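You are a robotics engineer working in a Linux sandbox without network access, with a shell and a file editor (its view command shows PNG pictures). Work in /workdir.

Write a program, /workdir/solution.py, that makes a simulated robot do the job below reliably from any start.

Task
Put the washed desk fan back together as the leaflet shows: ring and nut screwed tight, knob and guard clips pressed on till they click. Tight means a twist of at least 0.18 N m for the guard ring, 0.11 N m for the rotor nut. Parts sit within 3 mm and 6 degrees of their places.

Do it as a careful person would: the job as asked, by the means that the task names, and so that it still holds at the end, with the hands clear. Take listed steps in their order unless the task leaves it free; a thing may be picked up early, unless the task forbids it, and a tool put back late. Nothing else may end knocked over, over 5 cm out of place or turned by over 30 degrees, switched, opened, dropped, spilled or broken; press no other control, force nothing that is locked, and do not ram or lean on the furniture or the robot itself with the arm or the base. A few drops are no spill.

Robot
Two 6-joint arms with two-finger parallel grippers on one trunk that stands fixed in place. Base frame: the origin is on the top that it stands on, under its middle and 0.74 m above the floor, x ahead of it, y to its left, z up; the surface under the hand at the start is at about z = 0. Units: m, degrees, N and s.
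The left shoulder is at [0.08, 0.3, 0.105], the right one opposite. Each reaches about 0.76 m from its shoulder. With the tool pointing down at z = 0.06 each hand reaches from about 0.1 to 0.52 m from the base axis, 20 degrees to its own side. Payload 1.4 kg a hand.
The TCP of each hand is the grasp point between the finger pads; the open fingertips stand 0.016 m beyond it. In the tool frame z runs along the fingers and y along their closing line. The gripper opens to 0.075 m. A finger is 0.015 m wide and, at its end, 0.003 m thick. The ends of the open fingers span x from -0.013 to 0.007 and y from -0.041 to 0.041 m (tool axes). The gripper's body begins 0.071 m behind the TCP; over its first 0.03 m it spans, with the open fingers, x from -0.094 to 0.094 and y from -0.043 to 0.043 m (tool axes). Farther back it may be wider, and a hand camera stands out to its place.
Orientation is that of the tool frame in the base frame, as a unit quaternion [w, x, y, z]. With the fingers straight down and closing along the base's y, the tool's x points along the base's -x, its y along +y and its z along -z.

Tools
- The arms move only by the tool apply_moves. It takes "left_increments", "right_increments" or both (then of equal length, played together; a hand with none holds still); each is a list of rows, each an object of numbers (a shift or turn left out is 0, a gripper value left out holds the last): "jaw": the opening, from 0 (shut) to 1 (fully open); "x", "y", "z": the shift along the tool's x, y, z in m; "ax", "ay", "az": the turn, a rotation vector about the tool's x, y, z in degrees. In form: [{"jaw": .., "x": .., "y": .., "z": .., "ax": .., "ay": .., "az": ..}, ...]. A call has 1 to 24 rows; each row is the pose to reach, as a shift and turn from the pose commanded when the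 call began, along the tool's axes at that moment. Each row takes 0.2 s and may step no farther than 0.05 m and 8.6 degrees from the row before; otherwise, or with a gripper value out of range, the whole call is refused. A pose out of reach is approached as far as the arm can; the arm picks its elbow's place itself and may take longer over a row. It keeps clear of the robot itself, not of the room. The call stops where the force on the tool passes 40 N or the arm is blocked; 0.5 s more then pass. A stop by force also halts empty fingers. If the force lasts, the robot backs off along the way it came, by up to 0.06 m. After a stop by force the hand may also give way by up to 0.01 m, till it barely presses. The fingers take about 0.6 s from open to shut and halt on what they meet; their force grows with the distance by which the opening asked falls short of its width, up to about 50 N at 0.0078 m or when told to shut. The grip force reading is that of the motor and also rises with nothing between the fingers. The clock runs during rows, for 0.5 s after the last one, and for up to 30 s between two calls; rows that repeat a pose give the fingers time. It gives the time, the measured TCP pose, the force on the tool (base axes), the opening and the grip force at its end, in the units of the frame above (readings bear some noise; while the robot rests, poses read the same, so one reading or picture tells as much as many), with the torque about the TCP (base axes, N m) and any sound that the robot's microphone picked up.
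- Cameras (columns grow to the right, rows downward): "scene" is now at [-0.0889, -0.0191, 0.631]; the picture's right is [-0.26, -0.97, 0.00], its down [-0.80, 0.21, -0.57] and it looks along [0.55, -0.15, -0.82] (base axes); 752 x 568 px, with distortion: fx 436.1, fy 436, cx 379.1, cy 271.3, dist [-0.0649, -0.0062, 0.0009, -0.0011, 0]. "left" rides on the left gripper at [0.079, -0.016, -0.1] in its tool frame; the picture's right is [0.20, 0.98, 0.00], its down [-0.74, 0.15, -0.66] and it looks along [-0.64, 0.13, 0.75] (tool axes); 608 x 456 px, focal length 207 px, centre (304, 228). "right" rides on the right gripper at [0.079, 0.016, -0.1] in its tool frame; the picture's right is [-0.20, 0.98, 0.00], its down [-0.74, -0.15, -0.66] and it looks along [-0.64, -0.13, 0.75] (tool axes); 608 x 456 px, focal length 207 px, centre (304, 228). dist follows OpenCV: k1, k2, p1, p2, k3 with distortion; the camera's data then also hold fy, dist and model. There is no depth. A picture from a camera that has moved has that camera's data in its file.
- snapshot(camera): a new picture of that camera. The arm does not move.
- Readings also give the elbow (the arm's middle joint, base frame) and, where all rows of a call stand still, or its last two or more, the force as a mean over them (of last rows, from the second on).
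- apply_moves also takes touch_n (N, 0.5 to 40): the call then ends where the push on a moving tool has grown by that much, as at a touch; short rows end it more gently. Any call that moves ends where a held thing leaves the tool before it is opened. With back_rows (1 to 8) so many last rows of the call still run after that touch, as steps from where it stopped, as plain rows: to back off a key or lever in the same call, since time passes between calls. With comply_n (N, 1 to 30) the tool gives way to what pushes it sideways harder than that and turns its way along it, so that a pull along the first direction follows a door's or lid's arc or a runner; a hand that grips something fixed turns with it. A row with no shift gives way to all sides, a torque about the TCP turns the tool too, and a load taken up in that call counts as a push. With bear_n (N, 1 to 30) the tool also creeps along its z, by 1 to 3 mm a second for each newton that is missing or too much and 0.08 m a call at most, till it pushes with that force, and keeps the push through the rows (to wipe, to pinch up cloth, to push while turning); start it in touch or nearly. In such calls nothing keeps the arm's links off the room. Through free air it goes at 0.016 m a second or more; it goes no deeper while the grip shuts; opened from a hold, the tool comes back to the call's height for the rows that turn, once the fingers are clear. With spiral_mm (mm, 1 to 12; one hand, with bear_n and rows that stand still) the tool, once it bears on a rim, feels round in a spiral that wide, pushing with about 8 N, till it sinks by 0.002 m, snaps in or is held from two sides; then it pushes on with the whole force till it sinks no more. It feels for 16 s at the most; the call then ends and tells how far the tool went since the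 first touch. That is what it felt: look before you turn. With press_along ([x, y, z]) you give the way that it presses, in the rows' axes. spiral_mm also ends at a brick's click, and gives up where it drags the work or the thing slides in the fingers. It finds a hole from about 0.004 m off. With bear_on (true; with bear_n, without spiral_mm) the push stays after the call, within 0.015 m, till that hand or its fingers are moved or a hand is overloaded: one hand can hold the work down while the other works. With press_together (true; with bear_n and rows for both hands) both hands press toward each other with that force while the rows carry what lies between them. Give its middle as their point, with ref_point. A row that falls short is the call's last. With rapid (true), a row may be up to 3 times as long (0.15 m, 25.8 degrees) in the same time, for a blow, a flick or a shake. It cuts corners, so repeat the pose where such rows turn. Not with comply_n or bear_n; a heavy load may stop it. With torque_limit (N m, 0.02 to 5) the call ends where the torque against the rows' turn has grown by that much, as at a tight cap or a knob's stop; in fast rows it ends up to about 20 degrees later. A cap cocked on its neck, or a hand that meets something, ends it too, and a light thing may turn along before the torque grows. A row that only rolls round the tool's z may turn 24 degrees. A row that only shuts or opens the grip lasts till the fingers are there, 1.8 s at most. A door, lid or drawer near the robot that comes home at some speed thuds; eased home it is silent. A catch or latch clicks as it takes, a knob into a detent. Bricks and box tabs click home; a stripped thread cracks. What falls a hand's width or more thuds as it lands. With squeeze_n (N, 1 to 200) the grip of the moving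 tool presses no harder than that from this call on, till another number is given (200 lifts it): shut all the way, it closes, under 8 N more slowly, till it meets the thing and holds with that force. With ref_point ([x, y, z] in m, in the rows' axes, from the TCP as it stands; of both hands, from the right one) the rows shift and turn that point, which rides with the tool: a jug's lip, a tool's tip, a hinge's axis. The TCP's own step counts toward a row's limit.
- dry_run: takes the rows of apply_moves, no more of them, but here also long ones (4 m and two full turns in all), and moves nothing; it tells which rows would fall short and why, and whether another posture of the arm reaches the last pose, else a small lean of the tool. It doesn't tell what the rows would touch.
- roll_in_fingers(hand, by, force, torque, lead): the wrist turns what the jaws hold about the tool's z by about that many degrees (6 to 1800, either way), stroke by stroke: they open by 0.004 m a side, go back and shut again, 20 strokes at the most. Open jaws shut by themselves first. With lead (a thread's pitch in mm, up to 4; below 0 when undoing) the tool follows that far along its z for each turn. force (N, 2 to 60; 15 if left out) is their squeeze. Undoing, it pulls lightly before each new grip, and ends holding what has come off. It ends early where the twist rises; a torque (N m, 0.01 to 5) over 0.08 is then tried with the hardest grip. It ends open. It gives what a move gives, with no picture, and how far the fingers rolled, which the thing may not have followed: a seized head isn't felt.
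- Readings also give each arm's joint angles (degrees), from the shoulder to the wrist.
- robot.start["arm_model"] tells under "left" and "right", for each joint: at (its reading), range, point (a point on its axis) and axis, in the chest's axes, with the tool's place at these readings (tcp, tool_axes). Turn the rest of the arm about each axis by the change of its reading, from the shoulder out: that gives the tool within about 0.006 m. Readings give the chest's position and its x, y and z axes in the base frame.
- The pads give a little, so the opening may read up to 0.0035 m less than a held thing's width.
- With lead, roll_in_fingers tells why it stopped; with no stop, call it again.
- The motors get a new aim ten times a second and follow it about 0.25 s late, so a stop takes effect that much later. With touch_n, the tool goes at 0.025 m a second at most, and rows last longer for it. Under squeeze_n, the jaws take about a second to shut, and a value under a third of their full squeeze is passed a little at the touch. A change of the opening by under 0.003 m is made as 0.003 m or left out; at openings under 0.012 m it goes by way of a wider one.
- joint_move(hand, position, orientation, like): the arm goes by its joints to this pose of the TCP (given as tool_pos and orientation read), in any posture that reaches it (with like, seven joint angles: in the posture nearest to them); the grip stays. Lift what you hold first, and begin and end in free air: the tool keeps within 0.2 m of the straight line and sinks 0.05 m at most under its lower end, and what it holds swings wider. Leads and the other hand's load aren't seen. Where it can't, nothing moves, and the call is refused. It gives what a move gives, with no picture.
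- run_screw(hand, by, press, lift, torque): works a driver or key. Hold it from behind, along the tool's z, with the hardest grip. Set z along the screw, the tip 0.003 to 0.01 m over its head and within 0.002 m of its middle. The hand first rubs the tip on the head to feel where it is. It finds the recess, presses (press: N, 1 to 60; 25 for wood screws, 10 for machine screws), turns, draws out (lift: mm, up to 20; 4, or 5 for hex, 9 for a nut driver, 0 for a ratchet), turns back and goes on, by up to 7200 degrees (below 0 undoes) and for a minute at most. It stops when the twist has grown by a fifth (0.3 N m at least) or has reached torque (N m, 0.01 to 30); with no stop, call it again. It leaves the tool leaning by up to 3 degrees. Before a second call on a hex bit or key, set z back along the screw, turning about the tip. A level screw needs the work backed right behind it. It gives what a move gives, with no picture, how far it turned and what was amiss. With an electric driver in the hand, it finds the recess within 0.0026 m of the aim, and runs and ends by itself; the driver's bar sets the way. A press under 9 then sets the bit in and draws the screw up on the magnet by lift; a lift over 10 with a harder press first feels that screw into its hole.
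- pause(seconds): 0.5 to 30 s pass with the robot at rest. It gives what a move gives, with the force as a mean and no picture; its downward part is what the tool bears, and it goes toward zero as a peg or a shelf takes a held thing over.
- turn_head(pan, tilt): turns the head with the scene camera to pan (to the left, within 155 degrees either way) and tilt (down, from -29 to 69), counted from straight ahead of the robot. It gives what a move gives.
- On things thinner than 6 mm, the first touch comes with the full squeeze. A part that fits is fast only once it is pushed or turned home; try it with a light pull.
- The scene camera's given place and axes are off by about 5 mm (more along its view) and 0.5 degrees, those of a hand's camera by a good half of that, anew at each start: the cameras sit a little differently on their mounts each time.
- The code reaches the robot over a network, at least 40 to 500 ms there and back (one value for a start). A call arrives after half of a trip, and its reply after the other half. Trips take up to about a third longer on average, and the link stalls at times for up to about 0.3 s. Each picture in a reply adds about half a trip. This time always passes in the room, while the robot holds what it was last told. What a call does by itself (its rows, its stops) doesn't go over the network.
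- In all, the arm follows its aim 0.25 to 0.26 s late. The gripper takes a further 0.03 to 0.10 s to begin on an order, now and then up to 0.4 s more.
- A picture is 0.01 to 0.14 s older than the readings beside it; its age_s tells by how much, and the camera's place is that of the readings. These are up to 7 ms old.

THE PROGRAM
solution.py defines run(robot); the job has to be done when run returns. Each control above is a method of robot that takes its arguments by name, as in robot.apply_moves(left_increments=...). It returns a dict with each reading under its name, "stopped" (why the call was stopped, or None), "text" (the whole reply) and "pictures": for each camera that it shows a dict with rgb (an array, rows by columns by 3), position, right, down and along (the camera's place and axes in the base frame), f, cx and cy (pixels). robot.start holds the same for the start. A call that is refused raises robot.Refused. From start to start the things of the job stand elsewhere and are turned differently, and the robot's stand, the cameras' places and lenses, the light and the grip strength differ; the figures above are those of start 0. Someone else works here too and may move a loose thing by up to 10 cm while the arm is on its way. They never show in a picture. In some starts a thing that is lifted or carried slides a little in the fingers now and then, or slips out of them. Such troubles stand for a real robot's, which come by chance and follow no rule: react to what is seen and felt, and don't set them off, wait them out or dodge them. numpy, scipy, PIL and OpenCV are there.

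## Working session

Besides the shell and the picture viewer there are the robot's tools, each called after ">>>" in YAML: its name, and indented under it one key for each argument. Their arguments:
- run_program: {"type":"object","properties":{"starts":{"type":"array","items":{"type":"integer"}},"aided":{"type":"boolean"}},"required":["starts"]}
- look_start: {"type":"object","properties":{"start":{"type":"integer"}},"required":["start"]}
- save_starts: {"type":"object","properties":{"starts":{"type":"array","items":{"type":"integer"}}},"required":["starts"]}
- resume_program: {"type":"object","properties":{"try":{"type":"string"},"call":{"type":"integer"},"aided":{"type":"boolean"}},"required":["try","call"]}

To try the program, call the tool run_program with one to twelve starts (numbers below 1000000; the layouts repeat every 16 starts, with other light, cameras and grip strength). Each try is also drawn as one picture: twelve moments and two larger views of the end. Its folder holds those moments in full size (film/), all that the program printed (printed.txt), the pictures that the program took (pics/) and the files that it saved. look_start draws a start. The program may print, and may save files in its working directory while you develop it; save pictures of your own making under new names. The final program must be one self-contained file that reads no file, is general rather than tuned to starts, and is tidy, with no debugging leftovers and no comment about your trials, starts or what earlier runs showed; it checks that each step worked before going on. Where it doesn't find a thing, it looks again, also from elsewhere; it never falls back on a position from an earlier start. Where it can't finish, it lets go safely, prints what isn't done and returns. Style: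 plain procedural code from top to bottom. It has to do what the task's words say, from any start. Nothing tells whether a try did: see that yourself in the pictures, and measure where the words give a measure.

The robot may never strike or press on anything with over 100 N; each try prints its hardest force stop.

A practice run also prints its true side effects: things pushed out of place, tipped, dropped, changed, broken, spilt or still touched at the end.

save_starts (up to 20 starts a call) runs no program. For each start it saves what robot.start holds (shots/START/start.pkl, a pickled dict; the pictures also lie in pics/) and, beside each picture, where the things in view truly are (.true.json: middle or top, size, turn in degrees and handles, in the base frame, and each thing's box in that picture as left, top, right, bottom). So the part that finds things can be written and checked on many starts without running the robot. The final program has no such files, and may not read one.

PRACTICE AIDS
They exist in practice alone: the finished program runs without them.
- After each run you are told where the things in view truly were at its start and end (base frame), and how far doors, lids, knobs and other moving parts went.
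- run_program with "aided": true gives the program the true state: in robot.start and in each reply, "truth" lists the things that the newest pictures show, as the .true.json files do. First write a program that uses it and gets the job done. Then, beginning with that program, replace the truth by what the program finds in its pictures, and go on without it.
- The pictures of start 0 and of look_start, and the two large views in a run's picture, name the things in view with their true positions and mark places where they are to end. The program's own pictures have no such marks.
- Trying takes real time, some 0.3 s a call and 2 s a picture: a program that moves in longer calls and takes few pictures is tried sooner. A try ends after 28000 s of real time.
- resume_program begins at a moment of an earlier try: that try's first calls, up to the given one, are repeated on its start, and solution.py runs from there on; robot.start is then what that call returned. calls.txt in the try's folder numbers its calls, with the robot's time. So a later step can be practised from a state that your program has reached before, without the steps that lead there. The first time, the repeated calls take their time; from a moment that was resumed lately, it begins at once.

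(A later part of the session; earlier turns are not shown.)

>>> run_program:
  starts: [303,304,305,306,307,308,309,310]

```text
start 303: the program ran to its end; ended at 1625 s after 760 calls; force stops 0; side effects: none; picture: runs/065_start303/film.png
truly, at the start (base frame, m): desk fan body middle [0.422, -0.08, 0.084], turned 95.0 degrees; rear guard middle [0.365, 0.378, 0.036], turned 2.0 degrees; fan rotor middle [0.292, -0.298, 0.02], turned -53.0 degrees; front guard middle [0.44, -0.446, 0.029], turned -88.0 degrees; speed knob middle [0.376, 0.168, 0.013], turned -88.0 degrees; guard ring middle [0.442, 0.164, 0.011], turned -74.0 degrees; rotor nut middle [0.301, 0.137, 0.015], turned -35.0 degrees; guard clip middle [0.24, 0.128, 0.013], turned 4.0 degrees; guard clip middle [0.269, 0.245, 0.013], turned -86.0 degrees; guard clip middle [0.317, -0.532, 0.013], turned -37.0 degrees; left fan tray middle [0.368, 0.272, 0.006], turned -87.0 degrees; right fan tray middle [0.376, -0.381, 0.006], turned -88.0 degrees; daisy t-shirt middle [0.332, 0.587, 0.044], its own corners (two of the hem, then the upper outer ends) [[0.34, 0.493, 0.003], [0.314, 0.597, 0.002], [0.461, 0.506, 0.012], [0.273, 0.518, 0.001]], the middle of its top edge [0.364, 0.697, 0.005], 12% lying open; desk fan leaflet middle [0.647, -0.045, 0.133], turned -90.0 degrees
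truly, at the end (base frame, m): desk fan body middle [0.283, -0.043, 0.084], turned 91.0 degrees; rear guard middle [0.249, -0.044, 0.136], turned -88.0 degrees; fan rotor middle [0.249, -0.044, 0.141], turned 0.0 degrees; front guard middle [0.25, -0.044, 0.177], turned 2.0 degrees; guard ring middle [0.249, -0.044, 0.115], turned -111.0 degrees; rotor nut middle [0.249, -0.044, 0.166], turned -56.0 degrees; guard clip middle [0.319, 0.029, 0.165], turned 11.0 degrees; guard clip middle [0.176, 0.025, 0.165], turned -50.0 degrees; guard clip middle [0.18, -0.117, 0.165], turned -72.0 degrees; guard clip middle [0.323, -0.113, 0.165], turned 104.0 degrees; daisy t-shirt middle [0.332, 0.587, 0.044], its own corners (two of the hem, then the upper outer ends) [[0.34, 0.493, 0.003], [0.314, 0.597, 0.002], [0.461, 0.506, 0.012], [0.273, 0.518, 0.001]], the middle of its top edge [0.364, 0.697, 0.005], 12% lying open; right fan tray middle [0.376, -0.381, 0.006], turned -88.0 degrees; left fan tray middle [0.368, 0.272, 0.006], turned -87.0 degrees
Setback: the knob has been moved.
The fan is put together.

start 304: the program ran to its end; ended at 1517 s after 800 calls; force stops 0; side effects: none; picture: runs/065_start304/film.png
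truly, at the start (base frame, m): desk fan body middle [0.319, -0.182, 0.084], turned 177.0 degrees; rear guard middle [0.379, 0.214, 0.036], turned -5.0 degrees; fan rotor middle [0.254, -0.429, 0.02], turned -55.0 degrees; front guard middle [0.397, -0.582, 0.029], turned -90.0 degrees; speed knob middle [0.16, 0.234, 0.008], turned -177.0 degrees; guard ring middle [0.454, -0.006, 0.011], turned 166.0 degrees; rotor nut middle [0.217, 0.205, 0.015], turned 7.0 degrees; guard clip middle [0.19, -0.029, 0.013], turned -86.0 degrees; guard clip middle [0.263, -0.015, 0.013], turned 134.0 degrees; guard clip middle [0.434, -0.431, 0.013], turned 179.0 degrees; guard clip middle [0.284, -0.596, 0.013], turned 58.0 degrees; daisy t-shirt middle [0.282, 0.437, 0.044], its own corners (two of the hem, then the upper outer ends) [[0.29, 0.343, 0.003], [0.264, 0.447, 0.002], [0.411, 0.356, 0.012], [0.223, 0.368, 0.001]], the middle of its top edge [0.314, 0.547, 0.005], 12% lying open; right fan tray middle [0.335, -0.515, 0.006], turned -90.0 degrees; left fan tray middle [0.335, 0.125, 0.006], turned -90.0 degrees
truly, at the end (base frame, m): desk fan body middle [0.309, -0.159, 0.084], turned 135.0 degrees; rear guard middle [0.286, -0.183, 0.136], turned -45.0 degrees; fan rotor middle [0.285, -0.183, 0.141], turned 43.0 degrees; front guard middle [0.286, -0.183, 0.177], turned -45.0 degrees; speed knob middle [0.364, -0.103, 0.03], turned 116.0 degrees; guard ring middle [0.285, -0.183, 0.115], turned 141.0 degrees; rotor nut middle [0.285, -0.183, 0.166], turned -77.0 degrees; guard clip middle [0.285, -0.284, 0.165], turned -81.0 degrees; guard clip middle [0.185, -0.182, 0.165], turned 152.0 degrees; guard clip middle [0.286, -0.082, 0.165], turned -78.0 degrees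; guard clip middle [0.387, -0.184, 0.165], turned 109.0 degrees; daisy t-shirt middle [0.282, 0.437, 0.044], its own corners (two of the hem, then the upper outer ends) [[0.29, 0.343, 0.003], [0.264, 0.447, 0.002], [0.411, 0.356, 0.012], [0.223, 0.368, 0.001]], the middle of its top edge [0.314, 0.547, 0.005], 12% lying open; right fan tray middle [0.335, -0.515, 0.006], turned -90.0 degrees; left fan tray middle [0.335, 0.125, 0.006], turned -90.0 degrees
The fan is put together.

start 305: the program ran to its end; ended at 1521 s after 758 calls; force stops 0; side effects: none; picture: runs/065_start305/film.png
truly, at the start (base frame, m): desk fan body middle [0.367, -0.091, 0.084], turned -105.0 degrees; rear guard middle [0.453, 0.274, 0.037], turned 89.0 degrees; fan rotor middle [0.254, -0.329, 0.02], turned -55.0 degrees; front guard middle [0.397, -0.482, 0.029], turned -90.0 degrees; speed knob middle [0.264, 0.343, 0.013], turned -144.0 degrees; guard ring middle [0.391, 0.104, 0.011], turned -122.0 degrees; rotor nut middle [0.243, 0.212, 0.015], turned 129.0 degrees; guard clip middle [0.197, 0.124, 0.013], turned 125.0 degrees; guard clip middle [0.235, 0.146, 0.013], turned 52.0 degrees; guard clip middle [0.27, -0.569, 0.013], turned 18.0 degrees; guard clip middle [0.211, -0.498, 0.013], turned 91.0 degrees; left fan tray middle [0.335, 0.225, 0.006], turned -90.0 degrees; right fan tray middle [0.335, -0.415, 0.006], turned -90.0 degrees; daisy t-shirt middle [0.282, 0.537, 0.044], its own corners (two of the hem, then the upper outer ends) [[0.29, 0.443, 0.003], [0.264, 0.547, 0.002], [0.411, 0.456, 0.012], [0.223, 0.468, 0.001]], the middle of its top edge [0.314, 0.647, 0.005], 12% lying open; desk fan leaflet middle [0.597, -0.095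, 0.133], turned -90.0 degrees
truly, at the end (base frame, m): desk fan body middle [0.232, -0.031, 0.084], turned -107.0 degrees; rear guard middle [0.265, -0.04, 0.136], turned 74.0 degrees; fan rotor middle [0.265, -0.041, 0.141], turned -17.0 degrees; front guard middle [0.265, -0.04, 0.177], turned -16.0 degrees; speed knob middle [0.158, -0.008, 0.03], turned 105.0 degrees; guard ring middle [0.265, -0.041, 0.115], turned -154.0 degrees; rotor nut middle [0.265, -0.041, 0.166], turned 62.0 degrees; guard clip middle [0.177, -0.089, 0.165], turned 125.0 degrees; guard clip middle [0.217, 0.048, 0.165], turned 84.0 degrees; guard clip middle [0.314, -0.129, 0.165], turned -168.0 degrees; guard clip middle [0.354, 0.008, 0.165], turned 174.0 degrees; daisy t-shirt middle [0.282, 0.537, 0.044], its own corners (two of the hem, then the upper outer ends) [[0.29, 0.443, 0.003], [0.264, 0.547, 0.002], [0.411, 0.456, 0.012], [0.223, 0.468, 0.001]], the middle of its top edge [0.314, 0.647, 0.005], 12% lying open; right fan tray middle [0.335, -0.415, 0.006], turned -90.0 degrees; left fan tray middle [0.335, 0.225, 0.006], turned -90.0 degrees
The fan is put together.

start 306: the program ran to its end; ended at 1680 s after 896 calls; force stops 0; side effects: none; picture: runs/065_start306/film.png
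truly, at the start (base frame, m): desk fan body middle [0.399, -0.131, 0.084], turned 100.0 degrees; rear guard middle [0.457, 0.259, 0.036], turned -164.0 degrees; fan rotor middle [0.304, -0.379, 0.02], turned -55.0 degrees; front guard middle [0.447, -0.532, 0.029], turned -90.0 degrees; speed knob middle [0.492, 0.132, 0.013], turned 99.0 degrees; guard ring middle [0.462, 0.061, 0.011], turned -84.0 degrees; rotor nut middle [0.279, 0.17, 0.015], turned 98.0 degrees; guard clip middle [0.223, 0.213, 0.013], turned -129.0 degrees; guard clip middle [0.33, 0.235, 0.013], turned -33.0 degrees; guard clip middle [0.259, -0.545, 0.013], turned -134.0 degrees; guard clip middle [0.26, -0.6, 0.013], turned 126.0 degrees; left fan tray middle [0.36, 0.16, 0.006], turned -84.0 degrees; right fan tray middle [0.385, -0.465, 0.006], turned -90.0 degrees; daisy t-shirt middle [0.332, 0.487, 0.044], its own corners (two of the hem, then the upper outer ends) [[0.34, 0.393, 0.003], [0.314, 0.497, 0.002], [0.461, 0.406, 0.012], [0.273, 0.418, 0.001]], the middle of its top edge [0.364, 0.597, 0.005], 12% lying open; desk fan leaflet middle [0.647, -0.145, 0.133], turned -90.0 degrees
truly, at the end (base frame, m): desk fan body middle [0.278, -0.094, 0.084], turned 97.0 degrees; rear guard middle [0.244, -0.099, 0.136], turned 97.0 degrees; fan rotor middle [0.244, -0.099, 0.141], turned 6.0 degrees; front guard middle [0.244, -0.098, 0.177], turned 7.0 degrees; speed knob middle [0.355, -0.084, 0.03], turned 93.0 degrees; guard ring middle [0.244, -0.099, 0.115], turned -130.0 degrees; rotor nut middle [0.244, -0.099, 0.166], turned 25.0 degrees; guard clip middle [0.164, -0.037, 0.165], turned -91.0 degrees; guard clip middle [0.306, -0.019, 0.165], turned -84.0 degrees;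 guard clip middle [0.182, -0.179, 0.165], turned -33.0 degrees; guard clip middle [0.324, -0.161, 0.165], turned 153.0 degrees; daisy t-shirt middle [0.332, 0.487, 0.044], its own corners (two of the hem, then the upper outer ends) [[0.34, 0.393, 0.003], [0.314, 0.497, 0.002], [0.461, 0.406, 0.012], [0.273, 0.418, 0.001]], the middle of its top edge [0.364, 0.597, 0.005], 12% lying open; right fan tray middle [0.385, -0.465, 0.006], turned -90.0 degrees; left fan tray middle [0.361, 0.16, 0.006], turned -84.0 degrees
Setback: cannot bring the nut over its place.
Setback: the clip does not click.
The fan is put together.

start 307: the program ran to its end; ended at 1569 s after 789 calls; force stops 0; side effects: none; picture: runs/065_start307/film.png
truly, at the start (base frame, m): desk fan body middle [0.422, -0.052, 0.084], turned -90.0 degrees; rear guard middle [0.376, 0.378, 0.036], turned -179.0 degrees; fan rotor middle [0.304, -0.279, 0.02], turned -55.0 degrees; front guard middle [0.447, -0.432, 0.029], turned -90.0 degrees; speed knob middle [0.245, 0.217, 0.013], turned -8.0 degrees; guard ring middle [0.475, 0.165, 0.011], turned -90.0 degrees; rotor nut middle [0.407, 0.185, 0.015], turned -52.0 degrees; guard clip middle [0.202, 0.264, 0.007], turned 85.0 degrees; guard clip middle [0.329, 0.165, 0.013], turned 155.0 degrees; guard clip middle [0.464, -0.311, 0.013], turned 121.0 degrees; guard clip middle [0.327, -0.431, 0.013], turned -129.0 degrees; left fan tray middle [0.385, 0.275, 0.006], turned -90.0 degrees; right fan tray middle [0.385, -0.365, 0.006], turned -90.0 degrees; daisy t-shirt middle [0.332, 0.587, 0.044], its own corners (two of the hem, then the upper outer ends) [[0.34, 0.493, 0.003], [0.314, 0.597, 0.002], [0.461,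 0.506, 0.012], [0.273, 0.518, 0.001]], the middle of its top edge [0.364, 0.697, 0.005], 12% lying open; desk fan leaflet middle [0.647, -0.045, 0.133], turned -90.0 degrees
truly, at the end (base frame, m): desk fan body middle [0.236, -0.003, 0.084], turned -96.0 degrees; rear guard middle [0.27, -0.006, 0.136], turned 175.0 degrees; fan rotor middle [0.27, -0.006, 0.141], turned -7.0 degrees; front guard middle [0.27, -0.005, 0.177], turned -6.0 degrees; speed knob middle [0.158, 0.005, 0.03], turned -82.0 degrees; guard ring middle [0.27, -0.006, 0.115], turned -138.0 degrees; rotor nut middle [0.27, -0.006, 0.166], turned -86.0 degrees; guard clip middle [0.206, 0.072, 0.165], turned 55.0 degrees; guard clip middle [0.334, -0.084, 0.165], turned 142.0 degrees; guard clip middle [0.348, 0.059, 0.165], turned 167.0 degrees; guard clip middle [0.192, -0.07, 0.165], turned -63.0 degrees; daisy t-shirt middle [0.332, 0.587, 0.044], its own corners (two of the hem, then the upper outer ends) [[0.34, 0.493, 0.003], [0.314, 0.597, 0.002], [0.461, 0.506, 0.012], [0.273, 0.518, 0.001]], the middle of its top edge [0.364, 0.697, 0.005], 12% lying open; right fan tray middle [0.385, -0.365, 0.006], turned -90.0 degrees; left fan tray middle [0.385, 0.275, 0.006], turned -90.0 degrees
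Setback: the clip has been moved.
The fan is put together.

start 308: the program ran to its end; ended at 1618 s after 733 calls; force stops 0; side effects: none; picture: runs/065_start308/film.png
truly, at the start (base frame, m): desk fan body middle [0.391, 0.175, 0.084], turned 87.0 degrees; rear guard middle [0.42, 0.571, 0.036], turned 18.0 degrees; fan rotor middle [0.304, -0.079, 0.02], turned -55.0 degrees; front guard middle [0.447, -0.232, 0.029], turned -90.0 degrees; speed knob middle [0.27, 0.328, 0.013], turned 0.0 degrees; guard ring middle [0.451, 0.375, 0.011], turned -16.0 degrees; rotor nut middle [0.344, 0.414, 0.015], turned -117.0 degrees; guard clip middle [0.245, 0.544, 0.013], turned -123.0 degrees; guard clip middle [0.304, 0.321, 0.013], turned 86.0 degrees; guard clip middle [0.211, -0.231, 0.008], turned -179.0 degrees; guard clip middle [0.517, -0.113, 0.013], turned 96.0 degrees; right fan tray middle [0.385, -0.165, 0.006], turned -90.0 degrees; left fan tray middle [0.385, 0.475, 0.006], turned -90.0 degrees; desk fan leaflet middle [0.647, 0.155, 0.133], turned -90.0 degrees
truly, at the end (base frame, m): desk fan body middle [0.291, 0.136, 0.084], turned 86.0 degrees; rear guard middle [0.257, 0.139, 0.136], turned -4.0 degrees; fan rotor middle [0.257, 0.139, 0.141], turned -7.0 degrees; front guard middle [0.257, 0.139, 0.177], turned -4.0 degrees; speed knob middle [0.369, 0.131, 0.03], turned -21.0 degrees; guard ring middle [0.257, 0.139, 0.115], turned -74.0 degrees; rotor nut middle [0.257, 0.139, 0.166], turned -178.0 degrees; guard clip middle [0.323, 0.062, 0.165], turned 154.0 degrees; guard clip middle [0.191, 0.215, 0.165], turned 112.0 degrees; guard clip middle [0.18, 0.073, 0.165], turned -100.0 degrees; guard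 clip middle [0.333, 0.205, 0.165], turned -107.0 degrees; left fan tray middle [0.385, 0.475, 0.006], turned -90.0 degrees; right fan tray middle [0.385, -0.165, 0.006], turned -90.0 degrees; daisy t-shirt middle [0.332, 0.787, 0.044], its own corners (two of the hem, then the upper outer ends) [[0.34, 0.693, 0.003], [0.314, 0.797, 0.002], [0.461, 0.706, 0.012], [0.273, 0.718, 0.001]], the middle of its top edge [0.364, 0.897, 0.005], 12% lying open
The fan is put together.

start 309: the program ran to its end; ended at 1567 s after 713 calls; force stops 0; side effects: none; picture: runs/065_start309/film.png
truly, at the start (base frame, m): desk fan body middle [0.412, 0.202, 0.084], turned -83.0 degrees; rear guard middle [0.443, 0.537, 0.036], turned -90.0 degrees; fan rotor middle [0.304, -0.079, 0.02], turned -55.0 degrees; front guard middle [0.447, -0.232, 0.029], turned -90.0 degrees; speed knob middle [0.268, 0.444, 0.013], turned -163.0 degrees; guard ring middle [0.477, 0.337, 0.011], turned -118.0 degrees; rotor nut middle [0.415, 0.358, 0.015], turned -86.0 degrees; guard clip middle [0.368, 0.385, 0.013], turned 19.0 degrees; guard clip middle [0.306, 0.355, 0.013], turned 169.0 degrees; guard clip middle [0.458, -0.09, 0.013], turned -23.0 degrees; guard clip middle [0.245, -0.217, 0.013], turned 23.0 degrees; right fan tray middle [0.385, -0.165, 0.006], turned -90.0 degrees; left fan tray middle [0.385, 0.475, 0.006], turned -90.0 degrees; desk fan leaflet middle [0.647, 0.155, 0.133], turned -90.0 degrees
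truly, at the end (base frame, m): desk fan body middle [0.23, 0.138, 0.084], turned -85.0 degrees; rear guard middle [0.264, 0.141, 0.136], turned -175.0 degrees; fan rotor middle [0.264, 0.141, 0.141], turned 3.0 degrees; front guard middle [0.264, 0.142, 0.177], turned 5.0 degrees; speed knob middle [0.153, 0.13, 0.03], turned 69.0 degrees; guard ring middle [0.264, 0.141, 0.115], turned 140.0 degrees; rotor nut middle [0.264, 0.141, 0.166], turned -132.0 degrees; guard clip middle [0.341, 0.076, 0.165], turned -29.0 degrees; guard clip middle [0.187, 0.206, 0.165], turned 128.0 degrees; guard clip middle [0.329, 0.219, 0.165], turned 58.0 degrees; guard clip middle [0.199, 0.064, 0.165], turned 110.0 degrees; left fan tray middle [0.385, 0.475, 0.006], turned -90.0 degrees; right fan tray middle [0.385, -0.165, 0.006], turned -90.0 degrees; daisy t-shirt middle [0.332, 0.787, 0.044], its own corners (two of the hem, then the upper outer ends) [[0.34, 0.693, 0.003], [0.314, 0.797, 0.002], [0.461, 0.706, 0.012], [0.273, 0.718, 0.001]], the middle of its top edge [0.364, 0.897, 0.005], 12% lying open
The fan is put together.

start 310: the program ran to its end; ended at 1602 s after 819 calls; force stops 0; side effects: none; picture: runs/065_start310/film.png
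truly, at the start (base frame, m): desk fan body middle [0.42, -0.087, 0.084], turned 90.0 degrees; rear guard middle [0.398, 0.289, 0.036], turned -91.0 degrees; fan rotor middle [0.304, -0.379, 0.02], turned -55.0 degrees; front guard middle [0.447, -0.532, 0.029], turned -90.0 degrees; speed knob middle [0.447, 0.155, 0.013], turned 129.0 degrees; guard ring middle [0.433, 0.078, 0.011], turned 33.0 degrees; rotor nut middle [0.512, 0.136, 0.015], turned -95.0 degrees; guard clip middle [0.332, 0.166, 0.013], turned -81.0 degrees; guard clip middle [0.253, 0.218, 0.013], turned 56.0 degrees; guard clip middle [0.238, -0.608, 0.013], turned -178.0 degrees; guard clip middle [0.279, -0.548, 0.013], turned 7.0 degrees; left fan tray middle [0.385, 0.175, 0.006], turned -90.0 degrees; right fan tray middle [0.385, -0.465, 0.006], turned -90.0 degrees; daisy t-shirt middle [0.332, 0.487, 0.044], its own corners (two of the hem, then the upper outer ends) [[0.34, 0.393, 0.003], [0.314, 0.497, 0.002], [0.461, 0.406, 0.012], [0.273, 0.418, 0.001]], the middle of its top edge [0.364, 0.597, 0.005], 12% lying open; desk fan leaflet middle [0.648, -0.164, 0.133], turned -90.0 degrees
truly, at the end (base frame, m): desk fan body middle [0.28, -0.079, 0.084], turned 84.0 degrees; rear guard middle [0.247, -0.076, 0.136], turned -96.0 degrees; fan rotor middle [0.247, -0.076, 0.141], turned -1.0 degrees; front guard middle [0.246, -0.075, 0.177], turned -6.0 degrees; guard ring middle [0.247, -0.076, 0.115], turned -10.0 degrees; rotor nut middle [0.247, -0.076, 0.166], turned -144.0 degrees; guard clip middle [0.169, -0.14, 0.165], turned -106.0 degrees; guard clip middle [0.183, 0.003, 0.165], turned 94.0 degrees; guard clip middle [0.311, -0.154, 0.165], turned -99.0 degrees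; guard clip middle [0.325, -0.012, 0.165], turned 94.0 degrees; daisy t-shirt middle [0.332, 0.487, 0.044], its own corners (two of the hem, then the upper outer ends) [[0.34, 0.393, 0.003], [0.314, 0.497, 0.002], [0.461, 0.406, 0.012], [0.273, 0.418, 0.001]], the middle of its top edge [0.364, 0.597, 0.005], 12% lying open; right fan tray middle [0.385, -0.465, 0.006], turned -90.0 degrees; left fan tray middle [0.385, 0.175, 0.006], turned -90.0 degrees
Setback: the body met something.
The fan is put together.
```

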